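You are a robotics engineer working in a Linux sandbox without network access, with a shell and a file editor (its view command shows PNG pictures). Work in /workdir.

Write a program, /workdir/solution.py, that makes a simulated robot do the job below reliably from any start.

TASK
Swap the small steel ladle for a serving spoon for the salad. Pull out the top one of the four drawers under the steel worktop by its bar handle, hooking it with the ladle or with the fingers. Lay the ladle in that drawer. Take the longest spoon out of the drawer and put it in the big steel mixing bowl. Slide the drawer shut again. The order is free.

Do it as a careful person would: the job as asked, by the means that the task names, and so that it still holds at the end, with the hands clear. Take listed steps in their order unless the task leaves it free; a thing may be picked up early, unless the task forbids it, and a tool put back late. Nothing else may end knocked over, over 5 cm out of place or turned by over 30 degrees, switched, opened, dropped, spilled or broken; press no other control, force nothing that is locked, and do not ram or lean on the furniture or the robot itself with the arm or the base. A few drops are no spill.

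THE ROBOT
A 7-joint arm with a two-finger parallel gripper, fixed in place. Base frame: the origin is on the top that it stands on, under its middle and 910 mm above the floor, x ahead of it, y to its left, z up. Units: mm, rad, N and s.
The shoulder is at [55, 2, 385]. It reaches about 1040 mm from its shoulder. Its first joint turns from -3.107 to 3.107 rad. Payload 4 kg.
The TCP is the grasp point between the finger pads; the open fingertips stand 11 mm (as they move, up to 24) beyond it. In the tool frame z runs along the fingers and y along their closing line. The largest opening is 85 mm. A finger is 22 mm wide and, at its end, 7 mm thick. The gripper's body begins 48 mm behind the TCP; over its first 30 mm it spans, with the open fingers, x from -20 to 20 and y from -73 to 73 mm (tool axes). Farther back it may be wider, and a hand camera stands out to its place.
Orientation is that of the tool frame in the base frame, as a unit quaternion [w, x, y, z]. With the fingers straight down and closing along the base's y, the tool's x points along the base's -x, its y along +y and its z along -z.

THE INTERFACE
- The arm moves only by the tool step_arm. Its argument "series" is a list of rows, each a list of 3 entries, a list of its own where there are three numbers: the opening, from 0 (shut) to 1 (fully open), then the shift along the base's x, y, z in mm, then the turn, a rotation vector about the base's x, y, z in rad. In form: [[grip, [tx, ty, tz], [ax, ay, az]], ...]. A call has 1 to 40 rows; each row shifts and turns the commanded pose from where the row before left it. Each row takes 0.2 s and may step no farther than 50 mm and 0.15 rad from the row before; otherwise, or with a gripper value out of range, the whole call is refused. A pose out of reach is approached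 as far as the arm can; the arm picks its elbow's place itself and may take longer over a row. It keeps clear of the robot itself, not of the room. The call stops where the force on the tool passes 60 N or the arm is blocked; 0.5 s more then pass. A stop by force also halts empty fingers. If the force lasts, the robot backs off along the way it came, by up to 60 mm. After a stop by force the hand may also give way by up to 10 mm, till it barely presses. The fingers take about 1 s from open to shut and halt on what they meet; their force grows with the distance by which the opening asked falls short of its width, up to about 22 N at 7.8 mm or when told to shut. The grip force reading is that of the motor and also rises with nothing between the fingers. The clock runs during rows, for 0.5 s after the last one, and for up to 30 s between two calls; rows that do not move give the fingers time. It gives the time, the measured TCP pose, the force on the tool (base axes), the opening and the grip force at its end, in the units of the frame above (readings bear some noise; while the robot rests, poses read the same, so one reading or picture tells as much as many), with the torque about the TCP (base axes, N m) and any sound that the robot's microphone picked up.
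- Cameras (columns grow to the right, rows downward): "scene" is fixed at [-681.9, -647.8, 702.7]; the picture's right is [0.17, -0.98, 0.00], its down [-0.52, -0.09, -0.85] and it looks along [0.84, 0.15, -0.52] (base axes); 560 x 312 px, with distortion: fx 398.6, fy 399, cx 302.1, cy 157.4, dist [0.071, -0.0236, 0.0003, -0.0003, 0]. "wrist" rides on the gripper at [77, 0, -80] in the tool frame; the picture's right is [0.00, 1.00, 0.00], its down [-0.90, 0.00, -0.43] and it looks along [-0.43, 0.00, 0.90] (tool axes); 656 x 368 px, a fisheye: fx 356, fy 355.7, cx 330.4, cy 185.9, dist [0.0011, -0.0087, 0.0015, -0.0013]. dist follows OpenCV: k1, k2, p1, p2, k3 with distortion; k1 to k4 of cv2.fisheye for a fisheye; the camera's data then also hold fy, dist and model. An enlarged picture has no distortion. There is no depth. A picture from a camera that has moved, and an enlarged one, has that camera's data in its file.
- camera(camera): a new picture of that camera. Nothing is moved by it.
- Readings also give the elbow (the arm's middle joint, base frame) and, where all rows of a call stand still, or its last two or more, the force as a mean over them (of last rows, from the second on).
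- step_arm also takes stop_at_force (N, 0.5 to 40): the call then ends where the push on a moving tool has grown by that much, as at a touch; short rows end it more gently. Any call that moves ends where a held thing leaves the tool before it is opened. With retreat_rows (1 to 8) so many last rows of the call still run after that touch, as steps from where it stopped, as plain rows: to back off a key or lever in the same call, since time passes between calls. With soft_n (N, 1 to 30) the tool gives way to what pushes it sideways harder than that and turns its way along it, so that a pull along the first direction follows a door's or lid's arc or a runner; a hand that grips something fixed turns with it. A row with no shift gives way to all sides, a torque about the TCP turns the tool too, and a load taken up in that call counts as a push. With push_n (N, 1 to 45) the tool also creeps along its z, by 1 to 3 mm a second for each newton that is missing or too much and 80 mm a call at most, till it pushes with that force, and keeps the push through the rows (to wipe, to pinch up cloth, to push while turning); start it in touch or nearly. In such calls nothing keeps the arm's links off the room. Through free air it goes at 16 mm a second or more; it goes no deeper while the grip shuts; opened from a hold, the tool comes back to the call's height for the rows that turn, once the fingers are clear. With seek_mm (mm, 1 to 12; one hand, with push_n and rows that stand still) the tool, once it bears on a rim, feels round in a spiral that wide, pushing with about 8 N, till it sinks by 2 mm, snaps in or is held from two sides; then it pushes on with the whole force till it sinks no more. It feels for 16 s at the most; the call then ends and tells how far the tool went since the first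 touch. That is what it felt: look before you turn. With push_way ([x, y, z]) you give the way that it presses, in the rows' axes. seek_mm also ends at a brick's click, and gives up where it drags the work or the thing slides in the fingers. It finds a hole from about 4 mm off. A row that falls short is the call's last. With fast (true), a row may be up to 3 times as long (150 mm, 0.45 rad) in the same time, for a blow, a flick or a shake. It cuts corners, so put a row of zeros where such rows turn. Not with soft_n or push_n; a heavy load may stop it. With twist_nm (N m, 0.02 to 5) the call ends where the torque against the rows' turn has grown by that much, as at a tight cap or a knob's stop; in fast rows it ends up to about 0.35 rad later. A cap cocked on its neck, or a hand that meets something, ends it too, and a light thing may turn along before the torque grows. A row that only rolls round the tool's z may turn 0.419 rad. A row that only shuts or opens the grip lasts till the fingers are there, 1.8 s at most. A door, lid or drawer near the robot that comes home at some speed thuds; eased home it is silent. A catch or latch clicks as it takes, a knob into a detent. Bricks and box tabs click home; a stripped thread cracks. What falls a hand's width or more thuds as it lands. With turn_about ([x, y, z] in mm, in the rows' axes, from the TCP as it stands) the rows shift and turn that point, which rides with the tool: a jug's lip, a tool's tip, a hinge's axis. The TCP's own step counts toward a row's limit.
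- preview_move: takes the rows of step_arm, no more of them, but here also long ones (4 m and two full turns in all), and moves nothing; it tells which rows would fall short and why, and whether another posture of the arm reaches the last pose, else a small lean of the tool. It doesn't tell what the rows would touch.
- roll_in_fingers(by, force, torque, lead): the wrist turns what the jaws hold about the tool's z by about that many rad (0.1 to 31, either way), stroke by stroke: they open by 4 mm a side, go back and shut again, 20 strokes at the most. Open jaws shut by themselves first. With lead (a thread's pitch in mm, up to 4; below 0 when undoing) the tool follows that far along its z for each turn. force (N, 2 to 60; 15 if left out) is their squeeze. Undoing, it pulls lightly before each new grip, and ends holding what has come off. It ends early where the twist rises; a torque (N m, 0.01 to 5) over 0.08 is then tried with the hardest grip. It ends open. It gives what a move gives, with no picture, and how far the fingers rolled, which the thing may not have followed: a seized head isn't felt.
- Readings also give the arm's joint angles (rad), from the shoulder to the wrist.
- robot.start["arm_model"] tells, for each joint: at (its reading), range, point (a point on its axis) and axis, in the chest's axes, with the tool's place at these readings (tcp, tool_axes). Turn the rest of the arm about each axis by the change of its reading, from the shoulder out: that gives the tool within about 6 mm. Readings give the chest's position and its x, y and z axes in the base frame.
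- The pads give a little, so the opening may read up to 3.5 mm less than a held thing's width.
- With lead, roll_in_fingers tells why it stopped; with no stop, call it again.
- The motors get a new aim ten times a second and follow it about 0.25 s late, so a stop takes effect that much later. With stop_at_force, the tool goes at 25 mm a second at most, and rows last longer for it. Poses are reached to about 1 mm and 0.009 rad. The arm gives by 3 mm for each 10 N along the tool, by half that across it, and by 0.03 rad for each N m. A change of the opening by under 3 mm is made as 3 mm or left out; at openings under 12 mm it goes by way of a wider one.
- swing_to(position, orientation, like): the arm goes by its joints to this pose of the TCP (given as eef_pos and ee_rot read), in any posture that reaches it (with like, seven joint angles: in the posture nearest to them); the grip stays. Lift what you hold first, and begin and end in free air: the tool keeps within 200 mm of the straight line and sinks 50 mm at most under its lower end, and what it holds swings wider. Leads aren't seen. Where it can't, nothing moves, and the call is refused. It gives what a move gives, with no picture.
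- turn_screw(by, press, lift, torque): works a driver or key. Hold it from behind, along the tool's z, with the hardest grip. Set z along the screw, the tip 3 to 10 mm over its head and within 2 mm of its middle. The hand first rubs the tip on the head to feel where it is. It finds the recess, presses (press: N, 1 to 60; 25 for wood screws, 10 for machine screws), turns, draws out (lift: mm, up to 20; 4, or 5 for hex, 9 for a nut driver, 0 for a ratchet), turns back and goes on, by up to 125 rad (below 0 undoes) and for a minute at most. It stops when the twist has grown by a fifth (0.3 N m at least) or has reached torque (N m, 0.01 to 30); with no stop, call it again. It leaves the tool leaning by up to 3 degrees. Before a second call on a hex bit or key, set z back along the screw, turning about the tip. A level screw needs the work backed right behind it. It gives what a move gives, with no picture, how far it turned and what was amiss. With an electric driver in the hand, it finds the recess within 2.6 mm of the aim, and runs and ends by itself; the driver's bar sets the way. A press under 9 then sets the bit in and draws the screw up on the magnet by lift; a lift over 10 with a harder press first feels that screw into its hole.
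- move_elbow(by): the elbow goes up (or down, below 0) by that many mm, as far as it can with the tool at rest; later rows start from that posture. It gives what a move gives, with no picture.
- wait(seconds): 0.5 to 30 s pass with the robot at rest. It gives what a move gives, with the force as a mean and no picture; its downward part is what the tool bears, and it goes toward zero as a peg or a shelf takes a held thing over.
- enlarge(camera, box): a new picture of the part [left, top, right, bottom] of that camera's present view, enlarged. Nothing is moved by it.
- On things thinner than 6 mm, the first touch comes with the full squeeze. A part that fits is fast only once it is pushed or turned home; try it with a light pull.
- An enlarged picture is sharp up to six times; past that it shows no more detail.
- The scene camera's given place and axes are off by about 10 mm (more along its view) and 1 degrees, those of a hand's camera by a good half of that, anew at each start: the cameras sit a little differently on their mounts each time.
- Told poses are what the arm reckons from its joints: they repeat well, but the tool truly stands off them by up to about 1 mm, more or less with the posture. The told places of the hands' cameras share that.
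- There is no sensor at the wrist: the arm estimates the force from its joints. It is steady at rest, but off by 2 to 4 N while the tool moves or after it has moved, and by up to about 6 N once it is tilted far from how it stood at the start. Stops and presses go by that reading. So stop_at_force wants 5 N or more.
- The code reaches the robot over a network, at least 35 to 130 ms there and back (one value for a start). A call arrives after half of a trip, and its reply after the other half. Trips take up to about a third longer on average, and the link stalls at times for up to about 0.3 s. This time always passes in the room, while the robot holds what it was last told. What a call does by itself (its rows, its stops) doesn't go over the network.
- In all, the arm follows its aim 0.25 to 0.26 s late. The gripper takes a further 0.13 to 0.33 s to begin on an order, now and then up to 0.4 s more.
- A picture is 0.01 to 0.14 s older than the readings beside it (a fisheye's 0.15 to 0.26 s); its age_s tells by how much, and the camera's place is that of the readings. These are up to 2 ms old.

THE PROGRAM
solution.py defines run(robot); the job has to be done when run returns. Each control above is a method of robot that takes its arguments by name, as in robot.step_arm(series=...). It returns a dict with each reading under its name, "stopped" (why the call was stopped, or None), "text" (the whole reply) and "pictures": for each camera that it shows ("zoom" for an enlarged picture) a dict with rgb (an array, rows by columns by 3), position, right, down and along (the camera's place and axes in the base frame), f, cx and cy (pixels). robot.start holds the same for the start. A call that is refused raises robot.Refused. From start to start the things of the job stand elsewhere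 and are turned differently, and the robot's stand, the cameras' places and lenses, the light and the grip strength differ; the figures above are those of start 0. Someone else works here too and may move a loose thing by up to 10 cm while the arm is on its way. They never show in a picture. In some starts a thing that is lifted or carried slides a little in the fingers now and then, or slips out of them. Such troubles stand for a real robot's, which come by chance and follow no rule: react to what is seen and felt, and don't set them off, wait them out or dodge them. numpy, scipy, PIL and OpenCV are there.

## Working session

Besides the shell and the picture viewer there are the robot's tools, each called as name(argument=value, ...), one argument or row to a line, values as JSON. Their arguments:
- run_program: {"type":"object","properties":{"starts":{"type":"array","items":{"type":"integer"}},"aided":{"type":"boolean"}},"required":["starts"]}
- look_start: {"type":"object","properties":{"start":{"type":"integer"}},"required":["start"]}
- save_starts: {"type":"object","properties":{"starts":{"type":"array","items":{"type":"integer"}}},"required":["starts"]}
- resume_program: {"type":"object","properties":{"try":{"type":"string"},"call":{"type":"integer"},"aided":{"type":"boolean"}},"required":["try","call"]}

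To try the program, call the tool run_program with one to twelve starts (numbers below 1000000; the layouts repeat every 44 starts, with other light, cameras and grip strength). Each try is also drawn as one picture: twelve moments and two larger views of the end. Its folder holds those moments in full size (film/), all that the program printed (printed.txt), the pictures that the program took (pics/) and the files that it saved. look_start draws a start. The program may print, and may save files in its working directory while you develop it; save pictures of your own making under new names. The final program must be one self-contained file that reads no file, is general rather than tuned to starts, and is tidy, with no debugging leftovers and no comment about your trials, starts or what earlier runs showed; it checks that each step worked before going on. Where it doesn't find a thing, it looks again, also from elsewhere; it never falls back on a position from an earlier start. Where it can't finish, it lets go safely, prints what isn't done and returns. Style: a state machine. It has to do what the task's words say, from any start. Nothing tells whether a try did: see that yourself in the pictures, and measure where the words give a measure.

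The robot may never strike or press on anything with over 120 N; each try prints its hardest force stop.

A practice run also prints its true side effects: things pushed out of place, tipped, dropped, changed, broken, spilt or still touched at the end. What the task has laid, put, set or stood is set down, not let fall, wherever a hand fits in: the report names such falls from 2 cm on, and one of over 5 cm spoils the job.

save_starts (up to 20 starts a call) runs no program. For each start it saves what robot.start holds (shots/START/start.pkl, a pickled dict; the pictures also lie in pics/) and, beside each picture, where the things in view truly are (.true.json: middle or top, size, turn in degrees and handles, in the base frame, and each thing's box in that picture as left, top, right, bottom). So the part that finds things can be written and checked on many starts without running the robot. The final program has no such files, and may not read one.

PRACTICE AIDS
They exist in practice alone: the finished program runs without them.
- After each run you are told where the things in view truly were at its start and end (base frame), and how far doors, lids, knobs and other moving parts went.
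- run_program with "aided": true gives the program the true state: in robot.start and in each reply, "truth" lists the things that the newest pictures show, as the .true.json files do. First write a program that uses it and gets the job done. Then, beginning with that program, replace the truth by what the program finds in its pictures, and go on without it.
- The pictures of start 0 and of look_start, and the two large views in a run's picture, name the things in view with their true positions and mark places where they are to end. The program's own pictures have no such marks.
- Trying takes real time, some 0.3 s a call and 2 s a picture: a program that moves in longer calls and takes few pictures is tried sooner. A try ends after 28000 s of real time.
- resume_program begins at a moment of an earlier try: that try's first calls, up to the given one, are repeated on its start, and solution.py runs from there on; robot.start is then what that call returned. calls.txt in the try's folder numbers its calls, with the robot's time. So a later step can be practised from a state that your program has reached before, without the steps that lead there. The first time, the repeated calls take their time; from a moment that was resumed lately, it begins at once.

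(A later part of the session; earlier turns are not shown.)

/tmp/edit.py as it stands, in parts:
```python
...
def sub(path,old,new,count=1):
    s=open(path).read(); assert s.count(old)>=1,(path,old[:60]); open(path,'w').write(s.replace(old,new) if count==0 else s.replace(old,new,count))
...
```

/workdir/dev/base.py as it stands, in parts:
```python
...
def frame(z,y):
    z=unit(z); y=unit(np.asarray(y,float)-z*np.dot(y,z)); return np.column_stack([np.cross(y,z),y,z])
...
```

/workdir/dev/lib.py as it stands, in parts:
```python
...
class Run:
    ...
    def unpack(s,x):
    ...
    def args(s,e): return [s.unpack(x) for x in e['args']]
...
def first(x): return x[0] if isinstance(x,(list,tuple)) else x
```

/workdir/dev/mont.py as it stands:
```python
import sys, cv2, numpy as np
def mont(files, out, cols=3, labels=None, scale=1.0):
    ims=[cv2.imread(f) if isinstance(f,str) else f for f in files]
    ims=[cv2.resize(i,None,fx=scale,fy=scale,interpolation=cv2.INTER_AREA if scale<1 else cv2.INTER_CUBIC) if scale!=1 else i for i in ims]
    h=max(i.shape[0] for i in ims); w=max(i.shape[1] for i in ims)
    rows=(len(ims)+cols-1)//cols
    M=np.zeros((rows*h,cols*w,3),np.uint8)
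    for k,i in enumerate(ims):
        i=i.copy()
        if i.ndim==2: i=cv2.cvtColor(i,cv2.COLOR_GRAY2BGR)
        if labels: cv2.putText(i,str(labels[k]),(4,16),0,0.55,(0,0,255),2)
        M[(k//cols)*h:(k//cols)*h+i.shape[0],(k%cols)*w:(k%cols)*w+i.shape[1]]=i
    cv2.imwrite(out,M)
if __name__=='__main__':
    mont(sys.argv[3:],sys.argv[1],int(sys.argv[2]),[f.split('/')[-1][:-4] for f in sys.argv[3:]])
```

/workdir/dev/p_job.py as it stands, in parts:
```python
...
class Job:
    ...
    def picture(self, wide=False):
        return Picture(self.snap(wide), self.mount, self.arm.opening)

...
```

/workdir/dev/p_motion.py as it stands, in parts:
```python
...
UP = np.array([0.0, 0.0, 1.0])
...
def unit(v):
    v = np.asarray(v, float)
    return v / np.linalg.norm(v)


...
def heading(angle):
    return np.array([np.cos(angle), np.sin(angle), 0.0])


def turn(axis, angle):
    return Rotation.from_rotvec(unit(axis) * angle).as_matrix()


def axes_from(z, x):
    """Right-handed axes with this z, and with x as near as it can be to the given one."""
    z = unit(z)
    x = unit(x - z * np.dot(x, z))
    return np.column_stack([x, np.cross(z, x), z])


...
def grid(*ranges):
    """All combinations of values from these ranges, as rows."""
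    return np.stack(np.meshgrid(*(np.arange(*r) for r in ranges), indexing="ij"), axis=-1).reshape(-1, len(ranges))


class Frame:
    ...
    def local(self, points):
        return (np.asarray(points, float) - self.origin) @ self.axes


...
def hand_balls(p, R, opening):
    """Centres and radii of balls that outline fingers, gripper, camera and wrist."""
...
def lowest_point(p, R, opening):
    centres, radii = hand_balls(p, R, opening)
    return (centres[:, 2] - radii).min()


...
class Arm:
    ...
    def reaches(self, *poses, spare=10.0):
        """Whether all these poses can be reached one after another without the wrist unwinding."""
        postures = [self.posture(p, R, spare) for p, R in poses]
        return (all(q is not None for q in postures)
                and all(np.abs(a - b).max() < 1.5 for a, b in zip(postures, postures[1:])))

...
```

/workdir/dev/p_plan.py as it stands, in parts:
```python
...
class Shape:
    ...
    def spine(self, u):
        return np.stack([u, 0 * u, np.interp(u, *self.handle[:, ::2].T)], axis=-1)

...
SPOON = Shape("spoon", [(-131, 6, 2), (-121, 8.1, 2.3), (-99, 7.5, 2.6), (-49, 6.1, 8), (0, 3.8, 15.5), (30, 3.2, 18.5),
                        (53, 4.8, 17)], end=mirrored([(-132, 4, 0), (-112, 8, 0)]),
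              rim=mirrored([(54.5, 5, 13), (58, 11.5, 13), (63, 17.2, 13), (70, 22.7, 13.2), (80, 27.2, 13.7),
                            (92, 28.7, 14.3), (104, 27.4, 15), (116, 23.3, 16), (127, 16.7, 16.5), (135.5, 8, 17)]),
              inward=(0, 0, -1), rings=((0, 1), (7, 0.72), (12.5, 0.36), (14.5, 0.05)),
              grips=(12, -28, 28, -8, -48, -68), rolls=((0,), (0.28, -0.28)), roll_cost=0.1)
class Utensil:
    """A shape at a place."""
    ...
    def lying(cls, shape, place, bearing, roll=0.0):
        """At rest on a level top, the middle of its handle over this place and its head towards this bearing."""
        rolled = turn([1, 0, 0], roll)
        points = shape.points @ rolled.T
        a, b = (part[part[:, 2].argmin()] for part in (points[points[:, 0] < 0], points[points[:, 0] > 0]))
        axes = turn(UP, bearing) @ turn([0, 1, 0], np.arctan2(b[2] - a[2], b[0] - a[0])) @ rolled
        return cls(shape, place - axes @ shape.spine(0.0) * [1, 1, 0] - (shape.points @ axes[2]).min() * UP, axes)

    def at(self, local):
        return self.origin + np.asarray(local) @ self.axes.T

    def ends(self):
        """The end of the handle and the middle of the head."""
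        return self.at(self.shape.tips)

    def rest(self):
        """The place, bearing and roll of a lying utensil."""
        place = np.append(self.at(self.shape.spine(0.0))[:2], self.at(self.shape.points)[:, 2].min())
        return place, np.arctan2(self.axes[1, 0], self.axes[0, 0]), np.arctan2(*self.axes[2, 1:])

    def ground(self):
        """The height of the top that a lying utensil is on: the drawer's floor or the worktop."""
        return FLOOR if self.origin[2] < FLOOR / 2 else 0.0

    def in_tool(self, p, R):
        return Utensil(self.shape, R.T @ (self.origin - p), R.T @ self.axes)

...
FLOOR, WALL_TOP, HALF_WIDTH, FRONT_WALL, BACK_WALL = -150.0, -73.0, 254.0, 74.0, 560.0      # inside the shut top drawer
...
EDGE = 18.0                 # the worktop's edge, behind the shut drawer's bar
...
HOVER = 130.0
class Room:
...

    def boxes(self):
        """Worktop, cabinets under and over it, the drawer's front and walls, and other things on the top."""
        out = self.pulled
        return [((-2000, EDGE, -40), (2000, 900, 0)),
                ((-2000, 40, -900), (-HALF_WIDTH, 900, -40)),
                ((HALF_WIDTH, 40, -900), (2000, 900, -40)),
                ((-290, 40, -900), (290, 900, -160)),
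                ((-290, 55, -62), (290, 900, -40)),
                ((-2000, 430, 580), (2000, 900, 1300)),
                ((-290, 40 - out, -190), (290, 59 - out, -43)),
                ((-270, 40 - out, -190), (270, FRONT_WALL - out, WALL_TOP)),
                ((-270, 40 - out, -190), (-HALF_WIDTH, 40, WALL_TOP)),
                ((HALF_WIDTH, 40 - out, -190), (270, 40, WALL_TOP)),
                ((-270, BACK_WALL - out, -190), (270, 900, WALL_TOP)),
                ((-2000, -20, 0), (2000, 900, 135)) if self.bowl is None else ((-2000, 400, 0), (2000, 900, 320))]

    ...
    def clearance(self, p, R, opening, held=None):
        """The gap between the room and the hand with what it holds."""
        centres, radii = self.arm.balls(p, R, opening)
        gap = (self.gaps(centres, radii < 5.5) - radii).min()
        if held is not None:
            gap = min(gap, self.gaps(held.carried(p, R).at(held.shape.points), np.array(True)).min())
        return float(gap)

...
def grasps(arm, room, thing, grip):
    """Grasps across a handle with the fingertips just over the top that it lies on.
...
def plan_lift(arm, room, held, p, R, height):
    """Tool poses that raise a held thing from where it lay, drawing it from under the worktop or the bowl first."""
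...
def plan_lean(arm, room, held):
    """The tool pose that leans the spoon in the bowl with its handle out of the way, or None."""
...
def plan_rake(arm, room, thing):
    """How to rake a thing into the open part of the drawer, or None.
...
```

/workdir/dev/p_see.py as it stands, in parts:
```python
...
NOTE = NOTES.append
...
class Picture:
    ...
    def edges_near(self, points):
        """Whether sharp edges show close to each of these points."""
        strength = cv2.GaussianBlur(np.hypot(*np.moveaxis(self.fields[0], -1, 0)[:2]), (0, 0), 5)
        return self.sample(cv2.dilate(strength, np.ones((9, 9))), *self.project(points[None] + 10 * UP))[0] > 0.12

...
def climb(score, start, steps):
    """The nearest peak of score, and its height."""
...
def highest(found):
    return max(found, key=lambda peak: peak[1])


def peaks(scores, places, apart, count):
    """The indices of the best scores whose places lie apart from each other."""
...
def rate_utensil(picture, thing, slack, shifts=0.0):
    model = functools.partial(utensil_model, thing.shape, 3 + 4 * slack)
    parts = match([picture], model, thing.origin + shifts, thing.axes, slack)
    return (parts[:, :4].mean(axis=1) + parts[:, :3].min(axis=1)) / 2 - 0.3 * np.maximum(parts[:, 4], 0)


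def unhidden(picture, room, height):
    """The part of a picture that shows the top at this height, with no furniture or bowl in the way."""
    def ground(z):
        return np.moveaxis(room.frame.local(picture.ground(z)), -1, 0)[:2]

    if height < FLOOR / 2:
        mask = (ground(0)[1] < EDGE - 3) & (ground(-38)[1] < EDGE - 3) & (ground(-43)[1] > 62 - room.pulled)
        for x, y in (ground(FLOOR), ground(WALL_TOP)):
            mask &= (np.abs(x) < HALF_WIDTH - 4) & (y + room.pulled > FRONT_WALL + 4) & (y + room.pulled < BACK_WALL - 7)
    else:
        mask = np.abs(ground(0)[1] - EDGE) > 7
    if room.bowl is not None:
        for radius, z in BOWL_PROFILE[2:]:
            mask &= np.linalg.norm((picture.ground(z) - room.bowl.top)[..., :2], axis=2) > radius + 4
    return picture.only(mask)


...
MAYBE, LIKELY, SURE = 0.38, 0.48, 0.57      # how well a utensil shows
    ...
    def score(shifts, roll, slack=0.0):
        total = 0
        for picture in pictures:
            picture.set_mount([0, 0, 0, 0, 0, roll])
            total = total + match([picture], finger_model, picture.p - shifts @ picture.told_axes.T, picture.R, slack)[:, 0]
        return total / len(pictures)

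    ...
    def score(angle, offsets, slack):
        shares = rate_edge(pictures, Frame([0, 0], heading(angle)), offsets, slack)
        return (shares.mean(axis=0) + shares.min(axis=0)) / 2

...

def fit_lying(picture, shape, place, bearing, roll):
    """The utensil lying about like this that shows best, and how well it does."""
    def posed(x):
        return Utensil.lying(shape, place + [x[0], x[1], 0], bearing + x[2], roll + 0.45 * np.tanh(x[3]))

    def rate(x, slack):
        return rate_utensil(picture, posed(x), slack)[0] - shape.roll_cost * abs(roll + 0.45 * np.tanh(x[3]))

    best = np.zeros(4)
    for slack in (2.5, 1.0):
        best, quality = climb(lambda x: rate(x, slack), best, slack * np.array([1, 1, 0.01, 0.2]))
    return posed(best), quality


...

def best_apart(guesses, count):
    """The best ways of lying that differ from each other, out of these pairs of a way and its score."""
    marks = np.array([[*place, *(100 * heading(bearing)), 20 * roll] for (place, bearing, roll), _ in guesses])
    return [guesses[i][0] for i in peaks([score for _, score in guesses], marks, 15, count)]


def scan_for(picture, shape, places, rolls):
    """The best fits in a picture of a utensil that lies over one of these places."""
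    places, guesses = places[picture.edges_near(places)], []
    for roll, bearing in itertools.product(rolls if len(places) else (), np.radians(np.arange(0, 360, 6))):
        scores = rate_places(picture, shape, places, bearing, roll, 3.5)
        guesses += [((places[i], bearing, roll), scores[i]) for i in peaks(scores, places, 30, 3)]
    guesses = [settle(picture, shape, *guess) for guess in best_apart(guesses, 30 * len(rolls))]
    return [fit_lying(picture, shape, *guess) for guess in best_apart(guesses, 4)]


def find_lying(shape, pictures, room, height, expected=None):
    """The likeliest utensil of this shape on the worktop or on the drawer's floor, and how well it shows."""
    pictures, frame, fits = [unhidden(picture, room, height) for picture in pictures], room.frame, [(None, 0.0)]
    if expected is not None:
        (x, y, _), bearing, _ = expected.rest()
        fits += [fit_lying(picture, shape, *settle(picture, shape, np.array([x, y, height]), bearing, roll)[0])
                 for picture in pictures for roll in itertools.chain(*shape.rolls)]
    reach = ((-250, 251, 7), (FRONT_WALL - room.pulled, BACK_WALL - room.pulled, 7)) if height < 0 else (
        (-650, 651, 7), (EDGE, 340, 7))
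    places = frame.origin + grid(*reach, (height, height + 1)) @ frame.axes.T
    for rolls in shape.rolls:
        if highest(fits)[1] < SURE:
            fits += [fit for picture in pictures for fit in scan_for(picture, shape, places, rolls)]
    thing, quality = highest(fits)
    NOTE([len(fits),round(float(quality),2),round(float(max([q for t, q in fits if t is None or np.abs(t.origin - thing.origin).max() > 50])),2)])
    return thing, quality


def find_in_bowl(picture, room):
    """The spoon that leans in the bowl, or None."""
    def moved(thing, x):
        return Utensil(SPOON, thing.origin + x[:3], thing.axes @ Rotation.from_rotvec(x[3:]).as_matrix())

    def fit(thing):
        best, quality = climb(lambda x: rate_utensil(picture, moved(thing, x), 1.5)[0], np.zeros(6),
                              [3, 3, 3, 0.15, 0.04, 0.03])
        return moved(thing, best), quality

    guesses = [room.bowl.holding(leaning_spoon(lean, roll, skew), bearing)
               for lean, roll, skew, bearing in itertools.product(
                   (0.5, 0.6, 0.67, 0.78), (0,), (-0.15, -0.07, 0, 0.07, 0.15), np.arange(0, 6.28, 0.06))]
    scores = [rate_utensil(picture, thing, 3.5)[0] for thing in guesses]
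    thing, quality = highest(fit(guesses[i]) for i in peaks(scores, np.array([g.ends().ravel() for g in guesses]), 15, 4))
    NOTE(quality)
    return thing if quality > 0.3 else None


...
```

View /workdir/dev/m.png

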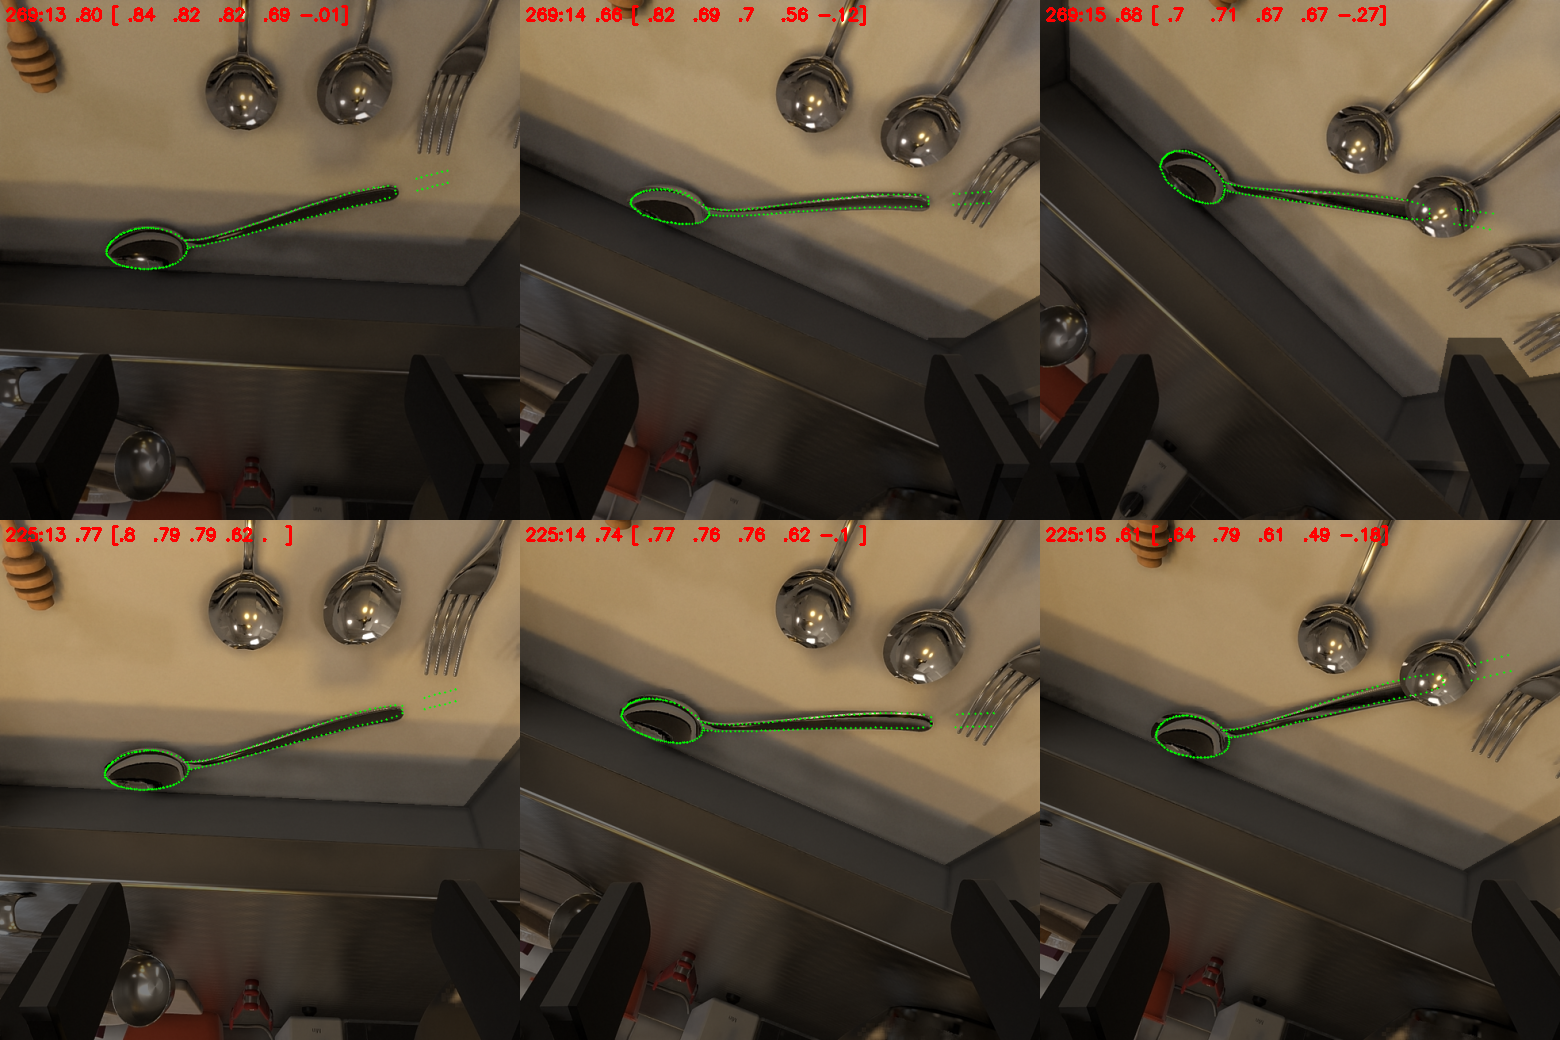

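```bash
cd /workdir/dev; export OMP_NUM_THREADS=1; cat > t1.py <<'E'
exec(open('/workdir/dev/lib.py').read())
R=Run('start269')
for i in (13,14,15,16):
    e=R.finds[i]; R.mount=e['mount']; A=R.args(e); room=A[2]; arm=R.arm; th=first(R.unpack(e['got']))
    F=room.frame; print(i,'pulled',room.pulled,'shoulder',F.local(arm.shoulder).round(),'ends',F.local(th.ends()).round().tolist(), 'bowl',F.local(room.bowl.top).round())
    pl=plan_rake(arm,room,th)
    if pl: p,Rr,s=pl; print(' tip',((p+24*Rr[:,2]-th.origin)@th.axes).round(),'z',(Rr[:,2]@F.axes).round(2),'x',(Rr[:,0]@F.axes).round(2),(s@F.axes).round())
    if i==13:
      for u,beh in ((92,0),(75,0),(40,16),(12,16),(-10,16),(-30,16)):
        spot=th.at(SPOON.spine(float(u)))*[1,1,0]+[0,0,FLOOR+14]+beh*1.4*F.y
        best=[]
        for back,aside,spin in grid((0,2.1,.2),(-1.5,1.6,.3),(0,6.2,np.pi/12)):
            z=unit(aside*F.x+back*F.y-UP); Rr=turn(z,spin)@axes_from(z,F.y)
            p=spot+Rr[:,2]*(FLOOR+4-lowest_point(spot,Rr,0))/Rr[2,2]
            c,r=hand_balls(p,Rr,0)
            low=(c[:,2]-r)[r>6.5].min()-FLOOR
            if low<24: continue
            ok=arm.reaches((p,Rr),(p-HOVER*Rr[:,2],Rr),(p-45*F.y-HOVER*Rr[:,2],Rr))
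            g=min(room.clearance(p-b*Rr[:,2],Rr,0) for b in (0,40,80))
            best.append((ok,round(g,1),round(back,1),round(aside,1),round(spin,2),round(low)))
        print(u,F.local(spot).round(),sorted(best)[::-1][:3],sorted(best,key=lambda b:-b[1])[:2])
E
timeout 550 python t1.py
```

```text
13 pulled 415.33304388582127 shoulder [-639.  120.  385.] ends [[-134.0, 6.0, -148.0], [77.0, 87.0, -135.0]] bowl [-273.  150.  126.]
 tip [-118.   27.    7.] z [-0.01  0.65 -0.76] x [ 0.45 -0.68 -0.58] [ 16. -42.   0.]
92 [  74.   85. -136.] [(True, -26.3, np.float64(1.0), np.float64(0.9), np.float64(1.31), 24), (True, -26.6, np.float64(1.0), np.float64(0.6), np.float64(0.79), 32), (True, -27.4, np.float64(1.0), np.float64(0.6), np.float64(0.52), 29)] [(False, -17.3, np.float64(1.0), np.float64(0.0), np.float64(2.36), 24), (False, -17.3, np.float64(1.0), np.float64(0.0), np.float64(3.93), 24)]
75 [  58.   79. -136.] [(True, -15.2, np.float64(1.2), np.float64(0.6), np.float64(1.05), 24), (True, -20.2, np.float64(1.0), np.float64(0.9), np.float64(1.31), 24), (True, -21.7, np.float64(0.8), np.float64(0.3), np.float64(4.71), 25)] [(False, -12.2, np.float64(1.6), np.float64(0.0), np.float64(0.0), 25), (False, -12.8, np.float64(1.6), np.float64(-0.3), np.float64(6.02), 24)]
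40 [  25.   89. -136.] [(True, -22.4, np.float64(1.0), np.float64(0.3), np.float64(2.88), 25), (True, -22.9, np.float64(1.0), np.float64(0.3), np.float64(4.19), 25), (True, -24.6, np.float64(1.0), np.float64(0.3), np.float64(0.52), 33)] [(False, -18.8, np.float64(1.0), np.float64(0.0), np.float64(2.62), 25), (False, -18.8, np.float64(1.0), np.float64(0.0), np.float64(3.67), 25)]
12 [  -1.   79. -136.] [(True, -15.0, np.float64(1.2), np.float64(0.6), np.float64(1.05), 24), (True, -15.8, np.float64(1.4), np.float64(0.6), np.float64(0.79), 26), (True, -15.9, np.float64(1.0), np.float64(0.3), np.float64(2.88), 25)] [(False, -11.9, np.float64(1.6), np.float64(0.0), np.float64(0.0), 25), (False, -12.6, np.float64(1.6), np.float64(-0.3), np.float64(6.02), 24)]
-10 [ -21.   71. -136.] [(True, -8.3, np.float64(1.2), np.float64(0.6), np.float64(1.05), 24), (True, -10.6, np.float64(1.4), np.float64(0.6), np.float64(0.79), 26), (True, -11.2, np.float64(1.0), np.float64(0.3), np.float64(4.19), 25)] [(False, -8.3, np.float64(1.2), np.float64(-0.6), np.float64(5.24), 24), (True, -8.3, np.float64(1.2), np.float64(0.6), np.float64(1.05), 24)]
-30 [ -40.   64. -136.] [(True, -4.6, np.float64(1.0), np.float64(0.3), np.float64(4.19), 25), (True, -7.9, np.float64(1.0), np.float64(0.9), np.float64(1.31), 24), (True, -8.2, np.float64(1.2), np.float64(0.3), np.float64(0.79), 25)] [(False, -4.6, np.float64(1.0), np.float64(-0.3), np.float64(2.09), 25), (True, -4.6, np.float64(1.0), np.float64(0.3), np.float64(4.19), 25)]
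14 pulled 415.33304388582127 shoulder [-639.  120.  385.] ends [[-118.0, -34.0, -146.0], [71.0, 89.0, -135.0]] bowl [-273.  150.  126.]
 tip [-73.  26.  11.] z [ 0.24  0.53 -0.81] x [ 0.65 -0.71 -0.28] [ 24. -38.   0.]
15 pulled 415.33304388582127 shoulder [-639.  120.  385.] ends [[-83.0, -67.0, -148.0], [79.0, 90.0, -135.0]] bowl [-273.  150.  126.]
 tip [-28.  25.   7.] z [ 0.25  0.47 -0.85] x [-0.62 -0.6  -0.51] [ 31. -32.   0.]
16 pulled 415.33304388582127 shoulder [-639.  120.  385.] ends [[-49.0, -107.0, -146.0], [87.0, 73.0, -135.0]] bowl [-273.  150.  126.]
 tip [-28.  21.  -4.] z [ 0.17  0.23 -0.96] x [ 0.63 -0.77 -0.07] [ 36. -27.   0.]
```

```bash
cd /workdir/dev; export OMP_NUM_THREADS=1; cat > t1.py <<'E'
exec(open('/workdir/dev/lib.py').read())
for r,ids in (('start269',(13,14,15,16)),('start225',(13,14,15))):
  R=Run(r)
  for i in ids:
    e=R.finds[i]; R.mount=e['mount']; A=R.args(e); room=A[2]; arm=R.arm; th=first(R.unpack(e['got']))
    F=room.frame; print(r,i,'ends',F.local(th.ends()).round().tolist(), (F.origin-R.F.origin).round(1)@R.F.axes, np.degrees(np.cross(R.F.y,F.y)[2]).round(2))
    n=0
    for p,Rr in itertools.islice(grasps(arm,room,th,12),8):
        held=th.in_tool(p,Rr); lift=plan_lift(arm,room,held,p,Rr,170); lean=plan_lean(arm,room,held)
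        print('   ',((p+12*Rr[:,2]-th.origin)@th.axes).round(),(Rr[:,2]@th.axes).round(2),(Rr[:,0]@th.axes).round(1),bool(lift),bool(lean),round(room.clearance(p,Rr,36),1),round(room.clearance(p,Rr,12,held),1),round(room.clearance(p+35*UP,Rr,12,held),1))
E
timeout 550 python t1.py
```

```text
start269 13 ends [[-134.0, 6.0, -148.0], [77.0, 87.0, -135.0]] [-1.1 -1.4  0. ] 0.09
start269 14 ends [[-118.0, -34.0, -146.0], [71.0, 89.0, -135.0]] [-1.1 -1.4  0. ] 0.09
start269 15 ends [[-83.0, -67.0, -148.0], [79.0, 90.0, -135.0]] [-1.1 -1.4  0. ] 0.09
    [-31.  -0.  16.] [ 0.53  0.   -0.85] [-0.8  0.  -0.5] False True 11.2 10.0 -5.3
    [-10.  -0.  16.] [ 0.7   0.   -0.72] [-0.7  0.  -0.7] False True 12.1 10.0 -8.0
    [-32.  -0.  16.] [ 0.59  0.   -0.81] [-0.8  0.  -0.6] False True 16.1 10.0 -1.6
    [-32.  -0.  16.] [ 0.64  0.   -0.76] [-0.8  0.  -0.6] False True 20.7 10.0 2.0
    [-10.  -0.  17.] [ 0.64  0.05 -0.76] [-0.8  0.  -0.6] False True 12.4 10.0 -10.0
    [-31.  -0.  17.] [ 0.53  0.06 -0.84] [-0.8  0.  -0.5] False True 9.4 10.0 -1.2
    [-33.  -0.  16.] [ 0.7   0.   -0.72] [-0.7  0.  -0.7] False True 19.4 10.0 5.5
    [-32.   0.  17.] [ 0.59 -0.06 -0.81] [-0.8 -0.  -0.6] False True 11.5 10.0 -4.8
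start269 16 ends [[-49.0, -107.0, -146.0], [87.0, 73.0, -135.0]] [-1.1 -1.4  0. ] 0.09
    [-48.   1.  12.] [ 0.01 -0.27 -0.96] [-1. -0. -0.] True False 9.2 9.2 9.2
    [-29.   1.  14.] [ 0.22 -0.26 -0.94] [-1.  -0.1 -0.2] True True 11.6 10.0 12.9
    [-48.   1.  12.] [ 0.08 -0.27 -0.96] [-1.  -0.  -0.1] True False 15.2 10.0 15.3
    [13. -0. 16.] [ 0.54 -0.23 -0.81] [-0.8 -0.1 -0.5] False True 9.9 9.9 2.1
    [-8.  0. 15.] [ 0.41 -0.24 -0.88] [-0.9 -0.1 -0.4] True True 14.1 10.0 10.6
    [-29.   1.  14.] [ 0.28 -0.26 -0.92] [-1.  -0.1 -0.3] True True 17.9 10.0 18.1
    [-49.   1.  13.] [ 0.15 -0.26 -0.95] [-1.  -0.  -0.1] True False 21.4 10.0 21.8
    [-48.   1.  12.] [ 0.01 -0.2  -0.98] [-1. -0. -0.] True False 13.5 10.0 13.5
start225 13 ends [[-138.0, 6.0, -148.0], [73.0, 87.0, -135.0]] [-1.28587914e-16 -2.10000000e+00  0.00000000e+00] -0.07
start225 14 ends [[-122.0, -29.0, -147.0], [73.0, 86.0, -135.0]] [-1.28587914e-16 -2.10000000e+00  0.00000000e+00] -0.07
start225 15 ends [[-92.0, -73.0, -147.0], [71.0, 84.0, -135.0]] [-1.28587914e-16 -2.10000000e+00  0.00000000e+00] -0.07
    [-30.  -0.  16.] [ 0.47  0.06 -0.88] [-0.9  0.  -0.5] False True 10.0 10.0 -3.7
    [-10.  -0.  16.] [ 0.65  0.06 -0.76] [-0.8  0.  -0.6] False True 12.4 10.0 -8.5
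    [-31.  -0.  16.] [ 0.53  0.06 -0.84] [-0.8  0.  -0.5] False True 13.8 10.0 0.1
    [-10.  -0.  16.] [ 0.7   0.05 -0.71] [-0.7  0.1 -0.7] False True 17.6 10.0 -5.3
    [-32.  -0.  16.] [ 0.59  0.06 -0.8 ] [-0.8  0.  -0.6] False True 18.2 10.0 3.7
    [-10.  -0.  17.] [ 0.59  0.11 -0.8 ] [-0.8  0.1 -0.6] False True 10.7 10.0 -7.9
    [-32.  -0.  16.] [ 0.65  0.06 -0.76] [-0.8  0.  -0.6] True True 23.1 10.0 7.3
    [-31.  -0.  16.] [ 0.53  0.   -0.85] [-0.8  0.  -0.5] False True 11.4 10.0 -3.4
```

```bash
cd /workdir/dev; cat evl.py rep.py edit.py build.sh; ls ../runs | cut -d_ -f1 | uniq -c | tail -14 | tr '\n' ' '; du -sh ../runs; df -h /workdir | tail -1
```

```text
"""evl.py name part nparts globs: rerun a finder on recorded calls"""
exec(open('/workdir/dev/lib.py').read())
name,k,n=sys.argv[1],int(sys.argv[2]),int(sys.argv[3]); out=[]
for d in sorted(sum((glob.glob('/workdir/runs/'+g) for g in sys.argv[4:]),[]))[k::n]:
    R=Run(os.path.basename(d)); seen={}
    for i,e in enumerate(R.finds):
        if e['name']!=name or 'T' not in e: continue
        R.mount=e['mount']
        if name=='find_lying':
            t=e['T'].get({'ladle':'sauce ladle','spoon':'serving spoon'}[e['args'][0][1]])
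            key=(e['args'][0][1],len(e['args']),e['args'][3][1],len(e['args'][1][1]),t and tuple(np.round(np.array(t['centre'])/10)))
        else: key=e['state']
        seen[key]=seen.get(key,0)+1
        if seen[key]>(2 if name!='find_lying' or R.start in(107,109,120,132,181,177) else 1) or (name=='find_lying' and os.environ.get('ONLY',key[0])!=key[0]): continue
        A=R.args(e); NOTES.clear(); t0=time.time(); g=globals()[name](*A); dt=time.time()-t0; tr=R.unpack(e['true'])
        if name=='find_lying':
            tr=first(tr); err=None if tr is None or g[0] is None else float(np.abs(g[0].ends()-tr.ends()).max())
            rec=dict(shape=A[0].name,close=len(A)>4,z=A[3],err=err,q=g[1],roll=g[0] and g[0].rest()[2],troll=tr and tr.rest()[2],old=e['notes'][-1] if e.get('notes') else None,place=g[0] and R.F.local(g[0].origin).round())
        elif name=='find_bowl': rec=dict(err=g and float(np.linalg.norm((g.top+g.foot)[:2]/2-e['T']['steel mixing bowl']['centre'][:2])),tilt=e['T']['steel mixing bowl']['tilt'],n=len(A[0]))
        else: rec=dict(got=g is not None and g is not False,true=tr is not None and tr is not False)
        out.append(dict(rec,run=R.name,i=i,notes=NOTES[-1] if NOTES else None,dt=dt))
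pickle.dump(out,open(f'/tmp/{name}{k}.pkl','wb'))
import pickle,numpy as np
L=sum((pickle.load(open(f'/tmp/find_lying{k}.pkl','rb')) for k in(0,1)),[])
for sh in sorted({x['shape'] for x in L}):
  for close in(False,True):
    S=[x for x in L if x['shape']==sh and x['close']==close]
    good=[x for x in S if x['err'] is not None and x['err']<12]; bad=[x for x in S if not(x['err'] is not None and x['err']<12)]
    print(sh,'close' if close else 'far','good',len(good),np.percentile([x['q'] for x in good],[0,5,25,50,75]).round(2),'err',np.percentile([x['err'] for x in good],[50,90,100]).round(1),'bad',len(bad))
    print('   low',[(x['run'][-3:],x['i'],round(float(x['q']),2)) for x in sorted(good,key=lambda x:x['q'])[:5]])
    print('   bad',[(x['run'][-3:],x['i'],round(float(x['q']),2),x['err'] and round(x['err']),x['roll'] and round(float(x['roll']),1),x['place'] is not None and x['place'][:2].astype(int).tolist()) for x in sorted(bad,key=lambda x:-x['q'])[:9]])
    if not close: print('   second',sorted([round(float(x['notes'][2]),2) for x in good])[-8:])
print(np.mean([x['dt'] for x in L]))
import re
def sub(path,old,new,count=1):
    s=open(path).read(); assert s.count(old)>=1,(path,old[:60]); open(path,'w').write(s.replace(old,new) if count==0 else s.replace(old,new,count))
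def repl_def(path,name,new,indent=''):
    """replace a top-level def/class (or a method with indent) by new text"""
    s=open(path).read()
    m=re.search(rf'^({indent}@[^\n]*\n)*{indent}(def|class) {name}\b.*?(?=^\n{{{2 if not indent else 1},}}{indent}\S|^\n\n\S|\Z)',s,re.S|re.M); assert m,name
    new=new.strip('\n')+'\n' if new.strip() else ''
    rest=s[m.end():]
    if not new: rest=rest.lstrip('\n')
    open(path,'w').write(s[:m.start()]+new+rest)
S,P,J,M=(f'/workdir/dev/p_{n}.py' for n in('see','plan','job','motion'))
#!/bin/bash
# usage: build.sh truth|shadow|real|final
cd /workdir
if [ "$1" = final ]; then cat dev/p_motion.py dev/p_plan.py dev/p_see.py dev/p_job.py > solution.py
else (cat dev/p_motion.py dev/p_plan.py dev/p_see.py dev/p_job.py; echo "MODE='$1'"; cat dev/truth.py dev/wrap.py) > solution.py; fi
python -c "compile(open('solution.py').read(),'s','exec')"
      1 013       1 014       2 015       1 016       1 017       5 018       4 019       8 020      12 021      12 022       2 023       4 024      12 025      12 026 2.0G	../runs
/dev/vda        252G  3.5G   78G   5% /
```

```bash
cd /workdir/dev; export OMP_NUM_THREADS=1; cat > ev2.sh <<'E'
#!/bin/bash
# ev2.sh only globs...
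export OMP_NUM_THREADS=1; o=$1; shift; [ "$o" != all ] && export ONLY=$o
python /workdir/dev/evl.py find_lying 0 2 "$@" & python /workdir/dev/evl.py find_lying 1 2 "$@"; wait; python /workdir/dev/rep.py
E
chmod +x ev2.sh; time ./ev2.sh spoon '024*' '025*' '026*'; mkdir -p /tmp/base; cp /tmp/find_lying?.pkl /tmp/base/
```

```text
spoon far good 35 [0.4  0.43 0.57 0.64 0.71] err [3.4 5.8 7.9] bad 12
   low [('186', 14, 0.4), ('177', 20, 0.43), ('177', 14, 0.43), ('269', 23, 0.46), ('269', 21, 0.47)]
   bad [('132', 19, 0.46, None, -0.4, [143, 293]), ('132', 15, 0.33, 572, -0.2, [117, 135]), ('132', 18, 0.32, None, -0.3, [296, 294]), ('269', 27, 0.31, None, -0.0, [96, 88]), ('269', 30, 0.27, None, -0.1, [617, 69]), ('186', 43, 0.26, None, -0.0, [373, 303]), ('186', 18, 0.26, None, 0.0, [237, 296]), ('132', 27, 0.24, 418, 0.0, [-194, -104]), ('132', 14, 0.24, 382, -0.0, [-131, -94])]
   second [0.32, 0.33, 0.35, 0.35, 0.35, 0.36, 0.36, 0.38]
spoon close good 47 [0.39 0.49 0.61 0.66 0.73] err [ 4.1  9.5 11.7] bad 3
   low [('269', 16, 0.39), ('186', 15, 0.44), ('211', 13, 0.48), ('176', 13, 0.52), ('132', 13, 0.52)]
   bad [('269', 29, 0.27, None, -0.2, [-10, 359]), ('186', 42, 0.27, None, -0.4, [333, 311]), ('132', 16, 0.13, 572, -0.2, [126, 131])]
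2.1517887828276328
real	2m12.636s
user	3m42.643s
sys	0m4.954s
```

```bash
cd /workdir/dev; export OMP_NUM_THREADS=1; cp p_see.py p_see_v4.py; cp p_job.py p_job_v4.py; cp p_plan.py p_plan_v4.py; python - <<'E'
exec(open('edit.py').read())
sub(S,"""        for x, y in (ground(FLOOR), ground(WALL_TOP)):
            mask &= (np.abs(x) < HALF_WIDTH - 4) & (y + room.pulled > FRONT_WALL + 4) & (y + room.pulled < BACK_WALL - 7)
""","""        for z, margin in ((FLOOR + 17, -3), (WALL_TOP, 4)):
            x, y = ground(z)
            mask &= (np.abs(x) < HALF_WIDTH - margin) & (y + room.pulled > FRONT_WALL + margin) & (y + room.pulled < BACK_WALL - margin)
""")
E
time ./ev2.sh spoon '024*' '025*' '026*'; timeout 500 python seeit2.py 186:14 186:15 177:14 177:20 211:13 176:13
```

```text
spoon far good 34 [0.43 0.46 0.57 0.64 0.7 ] err [3.4 5.8 7.9] bad 13
   low [('177', 14, 0.43), ('269', 23, 0.46), ('269', 21, 0.47), ('225', 12, 0.48), ('186', 14, 0.48)]
   bad [('132', 19, 0.46, None, -0.4, [143, 293]), ('132', 15, 0.43, 568, -0.1, [112, 140]), ('177', 20, 0.43, 585, -0.6, [-241, -286]), ('132', 27, 0.35, 534, 0.5, [-238, 22]), ('132', 14, 0.32, 533, 0.5, [-238, 21]), ('132', 18, 0.32, None, -0.3, [296, 294]), ('269', 27, 0.31, None, -0.0, [96, 88]), ('269', 30, 0.27, None, -0.1, [617, 69]), ('186', 43, 0.26, None, -0.0, [373, 303])]
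   second [0.42, 0.43, 0.43, 0.44, 0.46, 0.46, 0.48, 0.48]
spoon close good 45 [0.49 0.55 0.6  0.66 0.72] err [ 4.1  9.6 11.6] bad 5
   low [('132', 13, 0.49), ('176', 13, 0.52), ('209', 13, 0.55), ('177', 23, 0.55), ('161', 19, 0.56)]
   bad [('211', 13, 0.48, 325, 0.0, [255, -192]), ('132', 16, 0.39, 512, 0.4, [161, 132]), ('269', 16, 0.37, 326, 0.3, [146, 114]), ('269', 29, 0.27, None, -0.2, [-10, 359]), ('186', 42, 0.27, None, -0.4, [333, 311])]
2.2688544583074823
186:14 0.48 -0.24 [-0.03  0.29  0.96] (np.float64(0.0), [[-3.0, 2.0, 2.0], [-2.0, 4.0, 0.0]])
186:15 0.6 -0.0 [-0.05  0.01  1.  ] (np.float64(0.0), [[-2.0, 1.0, 0.0], [-2.0, 2.0, -0.0]])
177:14 0.43 0.09 [-0.14 -0.42  0.9 ] (np.float64(0.24), [[-4.0, 7.0, -1.0], [-1.0, -7.0, -0.0]])
177:20 0.43 -0.56 [0.28 0.21 0.94] (np.float64(0.24), [[-362.0, -465.0, 2.0], [-105.0, -206.0, 2.0]])
211:13 0.48 0.0 [-0.13  0.14  0.98] (np.float64(0.0), [[18.0, -325.0, 0.0], [69.0, 116.0, -0.0]])
176:13 0.52 0.01 [ 0.06 -0.01  1.  ] (np.float64(0.0), [[0.0, 0.0, 0.0], [0.0, -1.0, -0.0]])
real	2m20.930s
user	3m54.293s
sys	0m4.814s
```

View /workdir/dev/m.png

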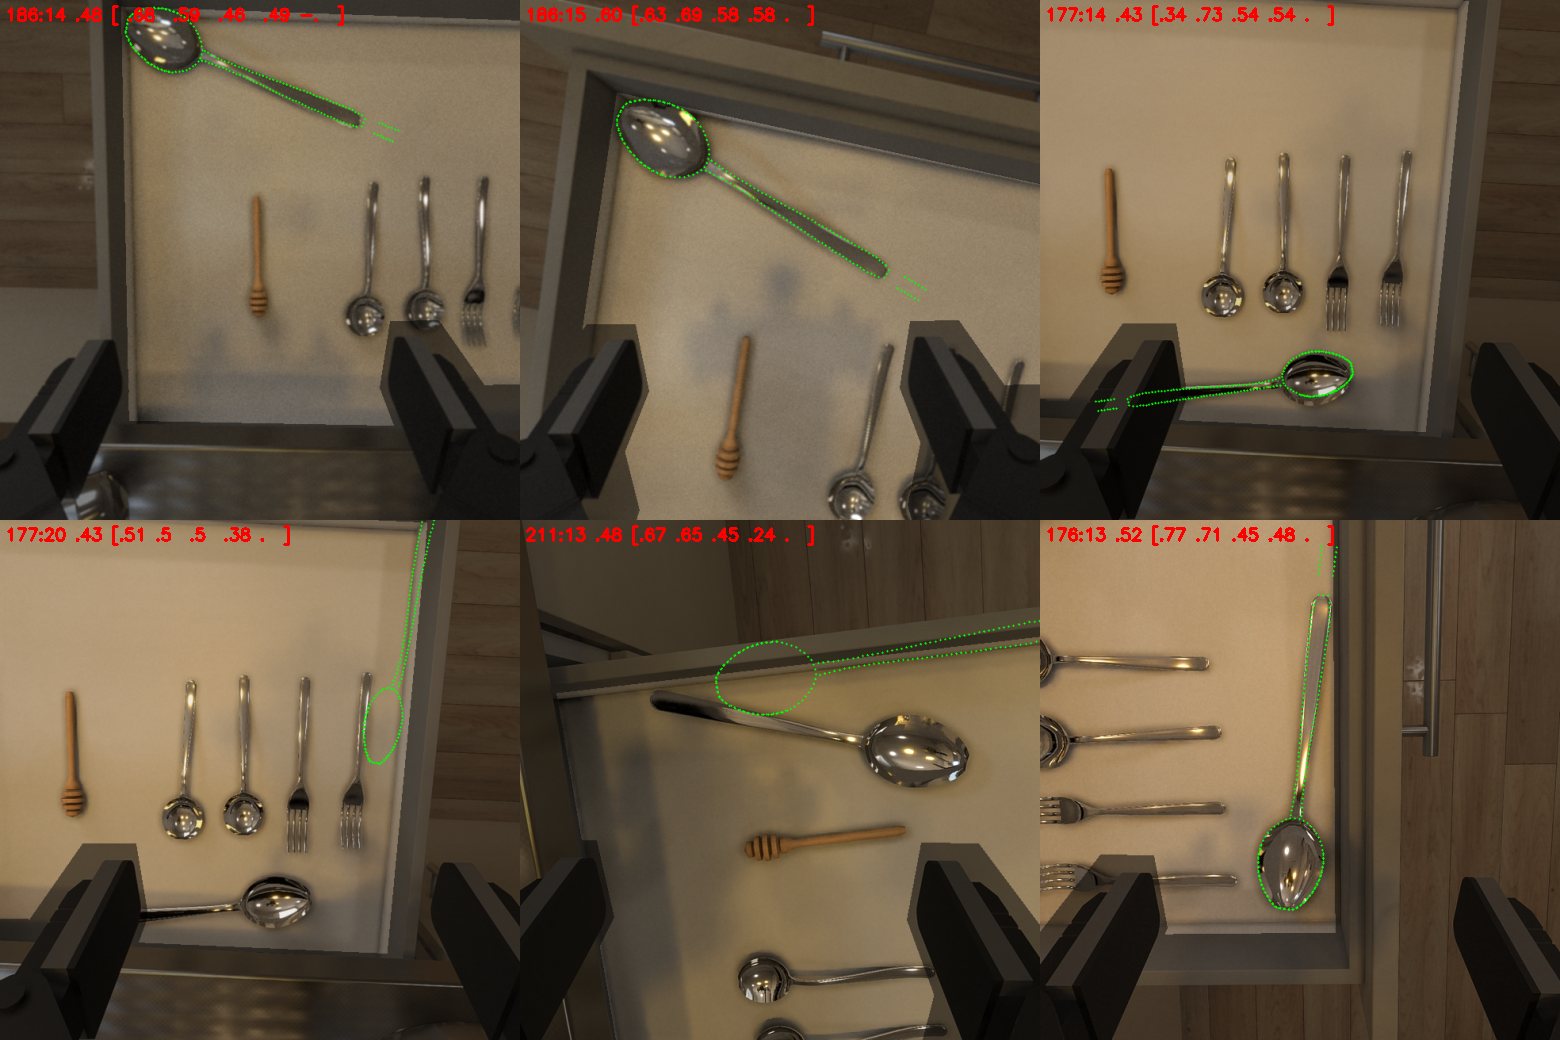

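```bash
cd /workdir/dev; export OMP_NUM_THREADS=1; python - <<'E'
exec(open('edit.py').read())
s=open(S).read()
a=s.index('def fit_lying('); b=s.index('def find_in_bowl(')
new='''def best_apart(guesses, count):
    """The best ways of lying that differ from each other, out of these pairs of a way and its score."""
    marks = np.array([[*place, *(100 * heading(bearing)), 20 * roll] for (place, bearing, roll), _ in guesses])
    return [guesses[i][0] for i in peaks([score for _, score in guesses], marks, 15, count)]


class Scan:
    """Looks in a picture for a utensil on the top at this height. A way of lying is a place, a bearing and a roll."""

    def __init__(self, shape, picture, room, height):
        self.shape, self.frame, self.picture = shape, room.frame, unhidden(picture, room, height)
        self.low, self.high = room.drawer_floor() if height == FLOOR else np.array([(-650, EDGE - 100), (650, 400)])
        places = self.frame.origin + grid(*zip(self.low, self.high, (7, 7)), (height, height + 1)) @ self.frame.axes.T
        self.places = places[self.picture.edges_near(places)]

    def rate(self, places, bearing, roll, slack):
        """How well the utensil shows at each of these places; it counts against it if it would go through a wall."""
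        thing, places = Utensil.lying(self.shape, np.zeros(3), bearing, roll), np.reshape(places, (-1, 3))
        middles, spread = self.frame.local(places)[:, :2], thing.at(self.shape.points) @ self.frame.axes[:, :2]
        beyond = np.maximum(self.low - middles - spread.min(axis=0), middles + spread.max(axis=0) - self.high).max(axis=1)
        return rate_utensil(self.picture, thing, slack, places[:, None]) - 0.02 * np.maximum(beyond - 2 - 2 * slack, 0)

    def settle(self, place, bearing, roll):
        """The best of the ways of lying close to this one, and its score."""
        places = place + grid((-18, 19, 3), (-7.5, 8, 2.5), (0, 1)) @ turn(UP, bearing).T
        bearings = bearing + np.radians(np.arange(-5, 6, 2))
        scores = np.array([self.rate(places, other, roll, 1.7) for other in bearings])
        i, j = np.unravel_index(scores.argmax(), scores.shape)
        return (places[j], bearings[i], roll), scores.max()

    def fit(self, place, bearing, roll):
        """The utensil lying about like this that shows best, and how well it does."""
        def way(x):
            return place + [x[0], x[1], 0], bearing + x[2], roll + 0.45 * np.tanh(x[3])

        best = np.zeros(4)
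        for slack in (2.5, 1.0):
            best, quality = climb(lambda x: self.rate(*way(x), slack)[0] - self.shape.roll_cost * abs(way(x)[2]),
                                  best, slack * np.array([1, 1, 0.01, 0.2]))
        return Utensil.lying(self.shape, *way(best)), quality

    def sweep(self, rolls):
        """The best fits in all of the picture."""
        guesses = []
        for roll, bearing in itertools.product(rolls if len(self.places) else (), np.radians(np.arange(0, 360, 6))):
            scores = self.rate(self.places, bearing, roll, 3.5)
            guesses += [((self.places[i], bearing, roll), scores[i]) for i in peaks(scores, self.places, 30, 3)]
        guesses = [self.settle(*guess) for guess in best_apart(guesses, 30 * len(rolls))]
        return [self.fit(*guess) for guess in best_apart(guesses, 4)]


def find_lying(shape, pictures, room, height, expected=None):
    """The likeliest utensil of this shape on the worktop or on the drawer's floor, and how well it shows."""
    scans, fits = [Scan(shape, picture, room, height) for picture in pictures], [(None, 0.0)]
    if expected is not None:
        (x, y, _), bearing, _ = expected.rest()
        fits += [scan.fit(*scan.settle(np.array([x, y, height]), bearing, roll)[0])
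                 for scan in scans for roll in itertools.chain(*shape.rolls)]
    for rolls in shape.rolls:
        if highest(fits)[1] < SURE:
            fits += [fit for scan in scans for fit in scan.sweep(rolls)]
    thing, quality = highest(fits)
    NOTE([len(fits),round(float(quality),2),round(float(max([q for t, q in fits if t is None or np.abs(t.origin - thing.origin).max() > 50])),2)])
    return thing, quality


'''
s=s[:a]+new+s[b:]; open(S,'w').write(s)
sub(S,"""        for z, margin in ((FLOOR + 17, -3), (WALL_TOP, 4)):
            x, y = ground(z)
            mask &= (np.abs(x) < HALF_WIDTH - margin) & (y + room.pulled > FRONT_WALL + margin) & (y + room.pulled < BACK_WALL - margin)
""","""        low, high = room.drawer_floor()
        for z, margin in ((FLOOR + 17, -3), (WALL_TOP, 4)):
            mask &= np.all((ground(z).T > low + margin) & (ground(z).T < high - margin), axis=-1).T
""")
sub(P,'''    def boxes(self):''','''    def drawer_floor(self):
        """Two opposite corners of the drawer's floor."""
        return np.array([(-HALF_WIDTH, FRONT_WALL - self.pulled), (HALF_WIDTH, BACK_WALL - self.pulled)])

    def boxes(self):''')
E
time ./ev2.sh spoon '024*' '025*' '026*'
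```

```text
spoon far good 35 [0.42 0.45 0.56 0.64 0.7 ] err [3.4 5.9 7.6] bad 12
   low [('177', 20, 0.42), ('177', 14, 0.44), ('269', 23, 0.46), ('269', 21, 0.48), ('225', 12, 0.48)]
   bad [('132', 19, 0.46, None, -0.4, [143, 293]), ('132', 15, 0.41, 522, -0.6, [31, 135]), ('132', 18, 0.32, None, -0.3, [296, 294]), ('269', 27, 0.31, None, 0.0, [96, 88]), ('132', 14, 0.31, 487, -0.7, [235, 24]), ('186', 43, 0.26, None, -0.0, [373, 304]), ('186', 18, 0.26, None, -0.1, [237, 293]), ('269', 30, 0.25, None, -0.0, [243, 293]), ('132', 27, 0.24, 386, -0.0, [-132, -90])]
   second [0.35, 0.35, 0.35, 0.36, 0.36, 0.36, 0.36, 0.39]
spoon close good 47 [0.37 0.5  0.6  0.65 0.71] err [ 4.1  9.5 11.6] bad 3
   low [('269', 16, 0.37), ('211', 13, 0.47), ('132', 13, 0.49), ('176', 13, 0.52), ('177', 23, 0.55)]
   bad [('132', 16, 0.35, 487, 0.4, [121, 133]), ('186', 42, 0.28, None, 0.0, [199, 351]), ('269', 29, 0.25, None, 0.5, [188, 310])]
2.723162904228132
real	2m47.402s
user	4m37.555s
sys	0m6.217s
```

```bash
cd /workdir/dev; time ./ev2.sh ladle '024*' '025*' '026*'
```

```text
ladle far good 38 [0.5  0.51 0.57 0.61 0.69] err [ 3.1  6.4 10.4] bad 0
   low [('153', 4, 0.5), ('205', 21, 0.5), ('186', 69, 0.51), ('153', 23, 0.51), ('177', 5, 0.51)]
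   bad []
   second [0.38, 0.39, 0.39, 0.39, 0.41, 0.41, 0.42, 0.42]
ladle close good 63 [0.51 0.53 0.64 0.71 0.75] err [2.2 4.3 8.4] bad 2
   low [('179', 23, 0.51), ('153', 22, 0.52), ('141', 23, 0.53), ('206', 23, 0.53), ('205', 20, 0.54)]
   bad [('269', 74, 0.62, 27, 3.0, [84, 109]), ('186', 67, 0.54, 29, -3.1, [181, -135])]
3.62632089679681
real	3m41.783s
user	6m25.568s
sys	0m6.105s
```

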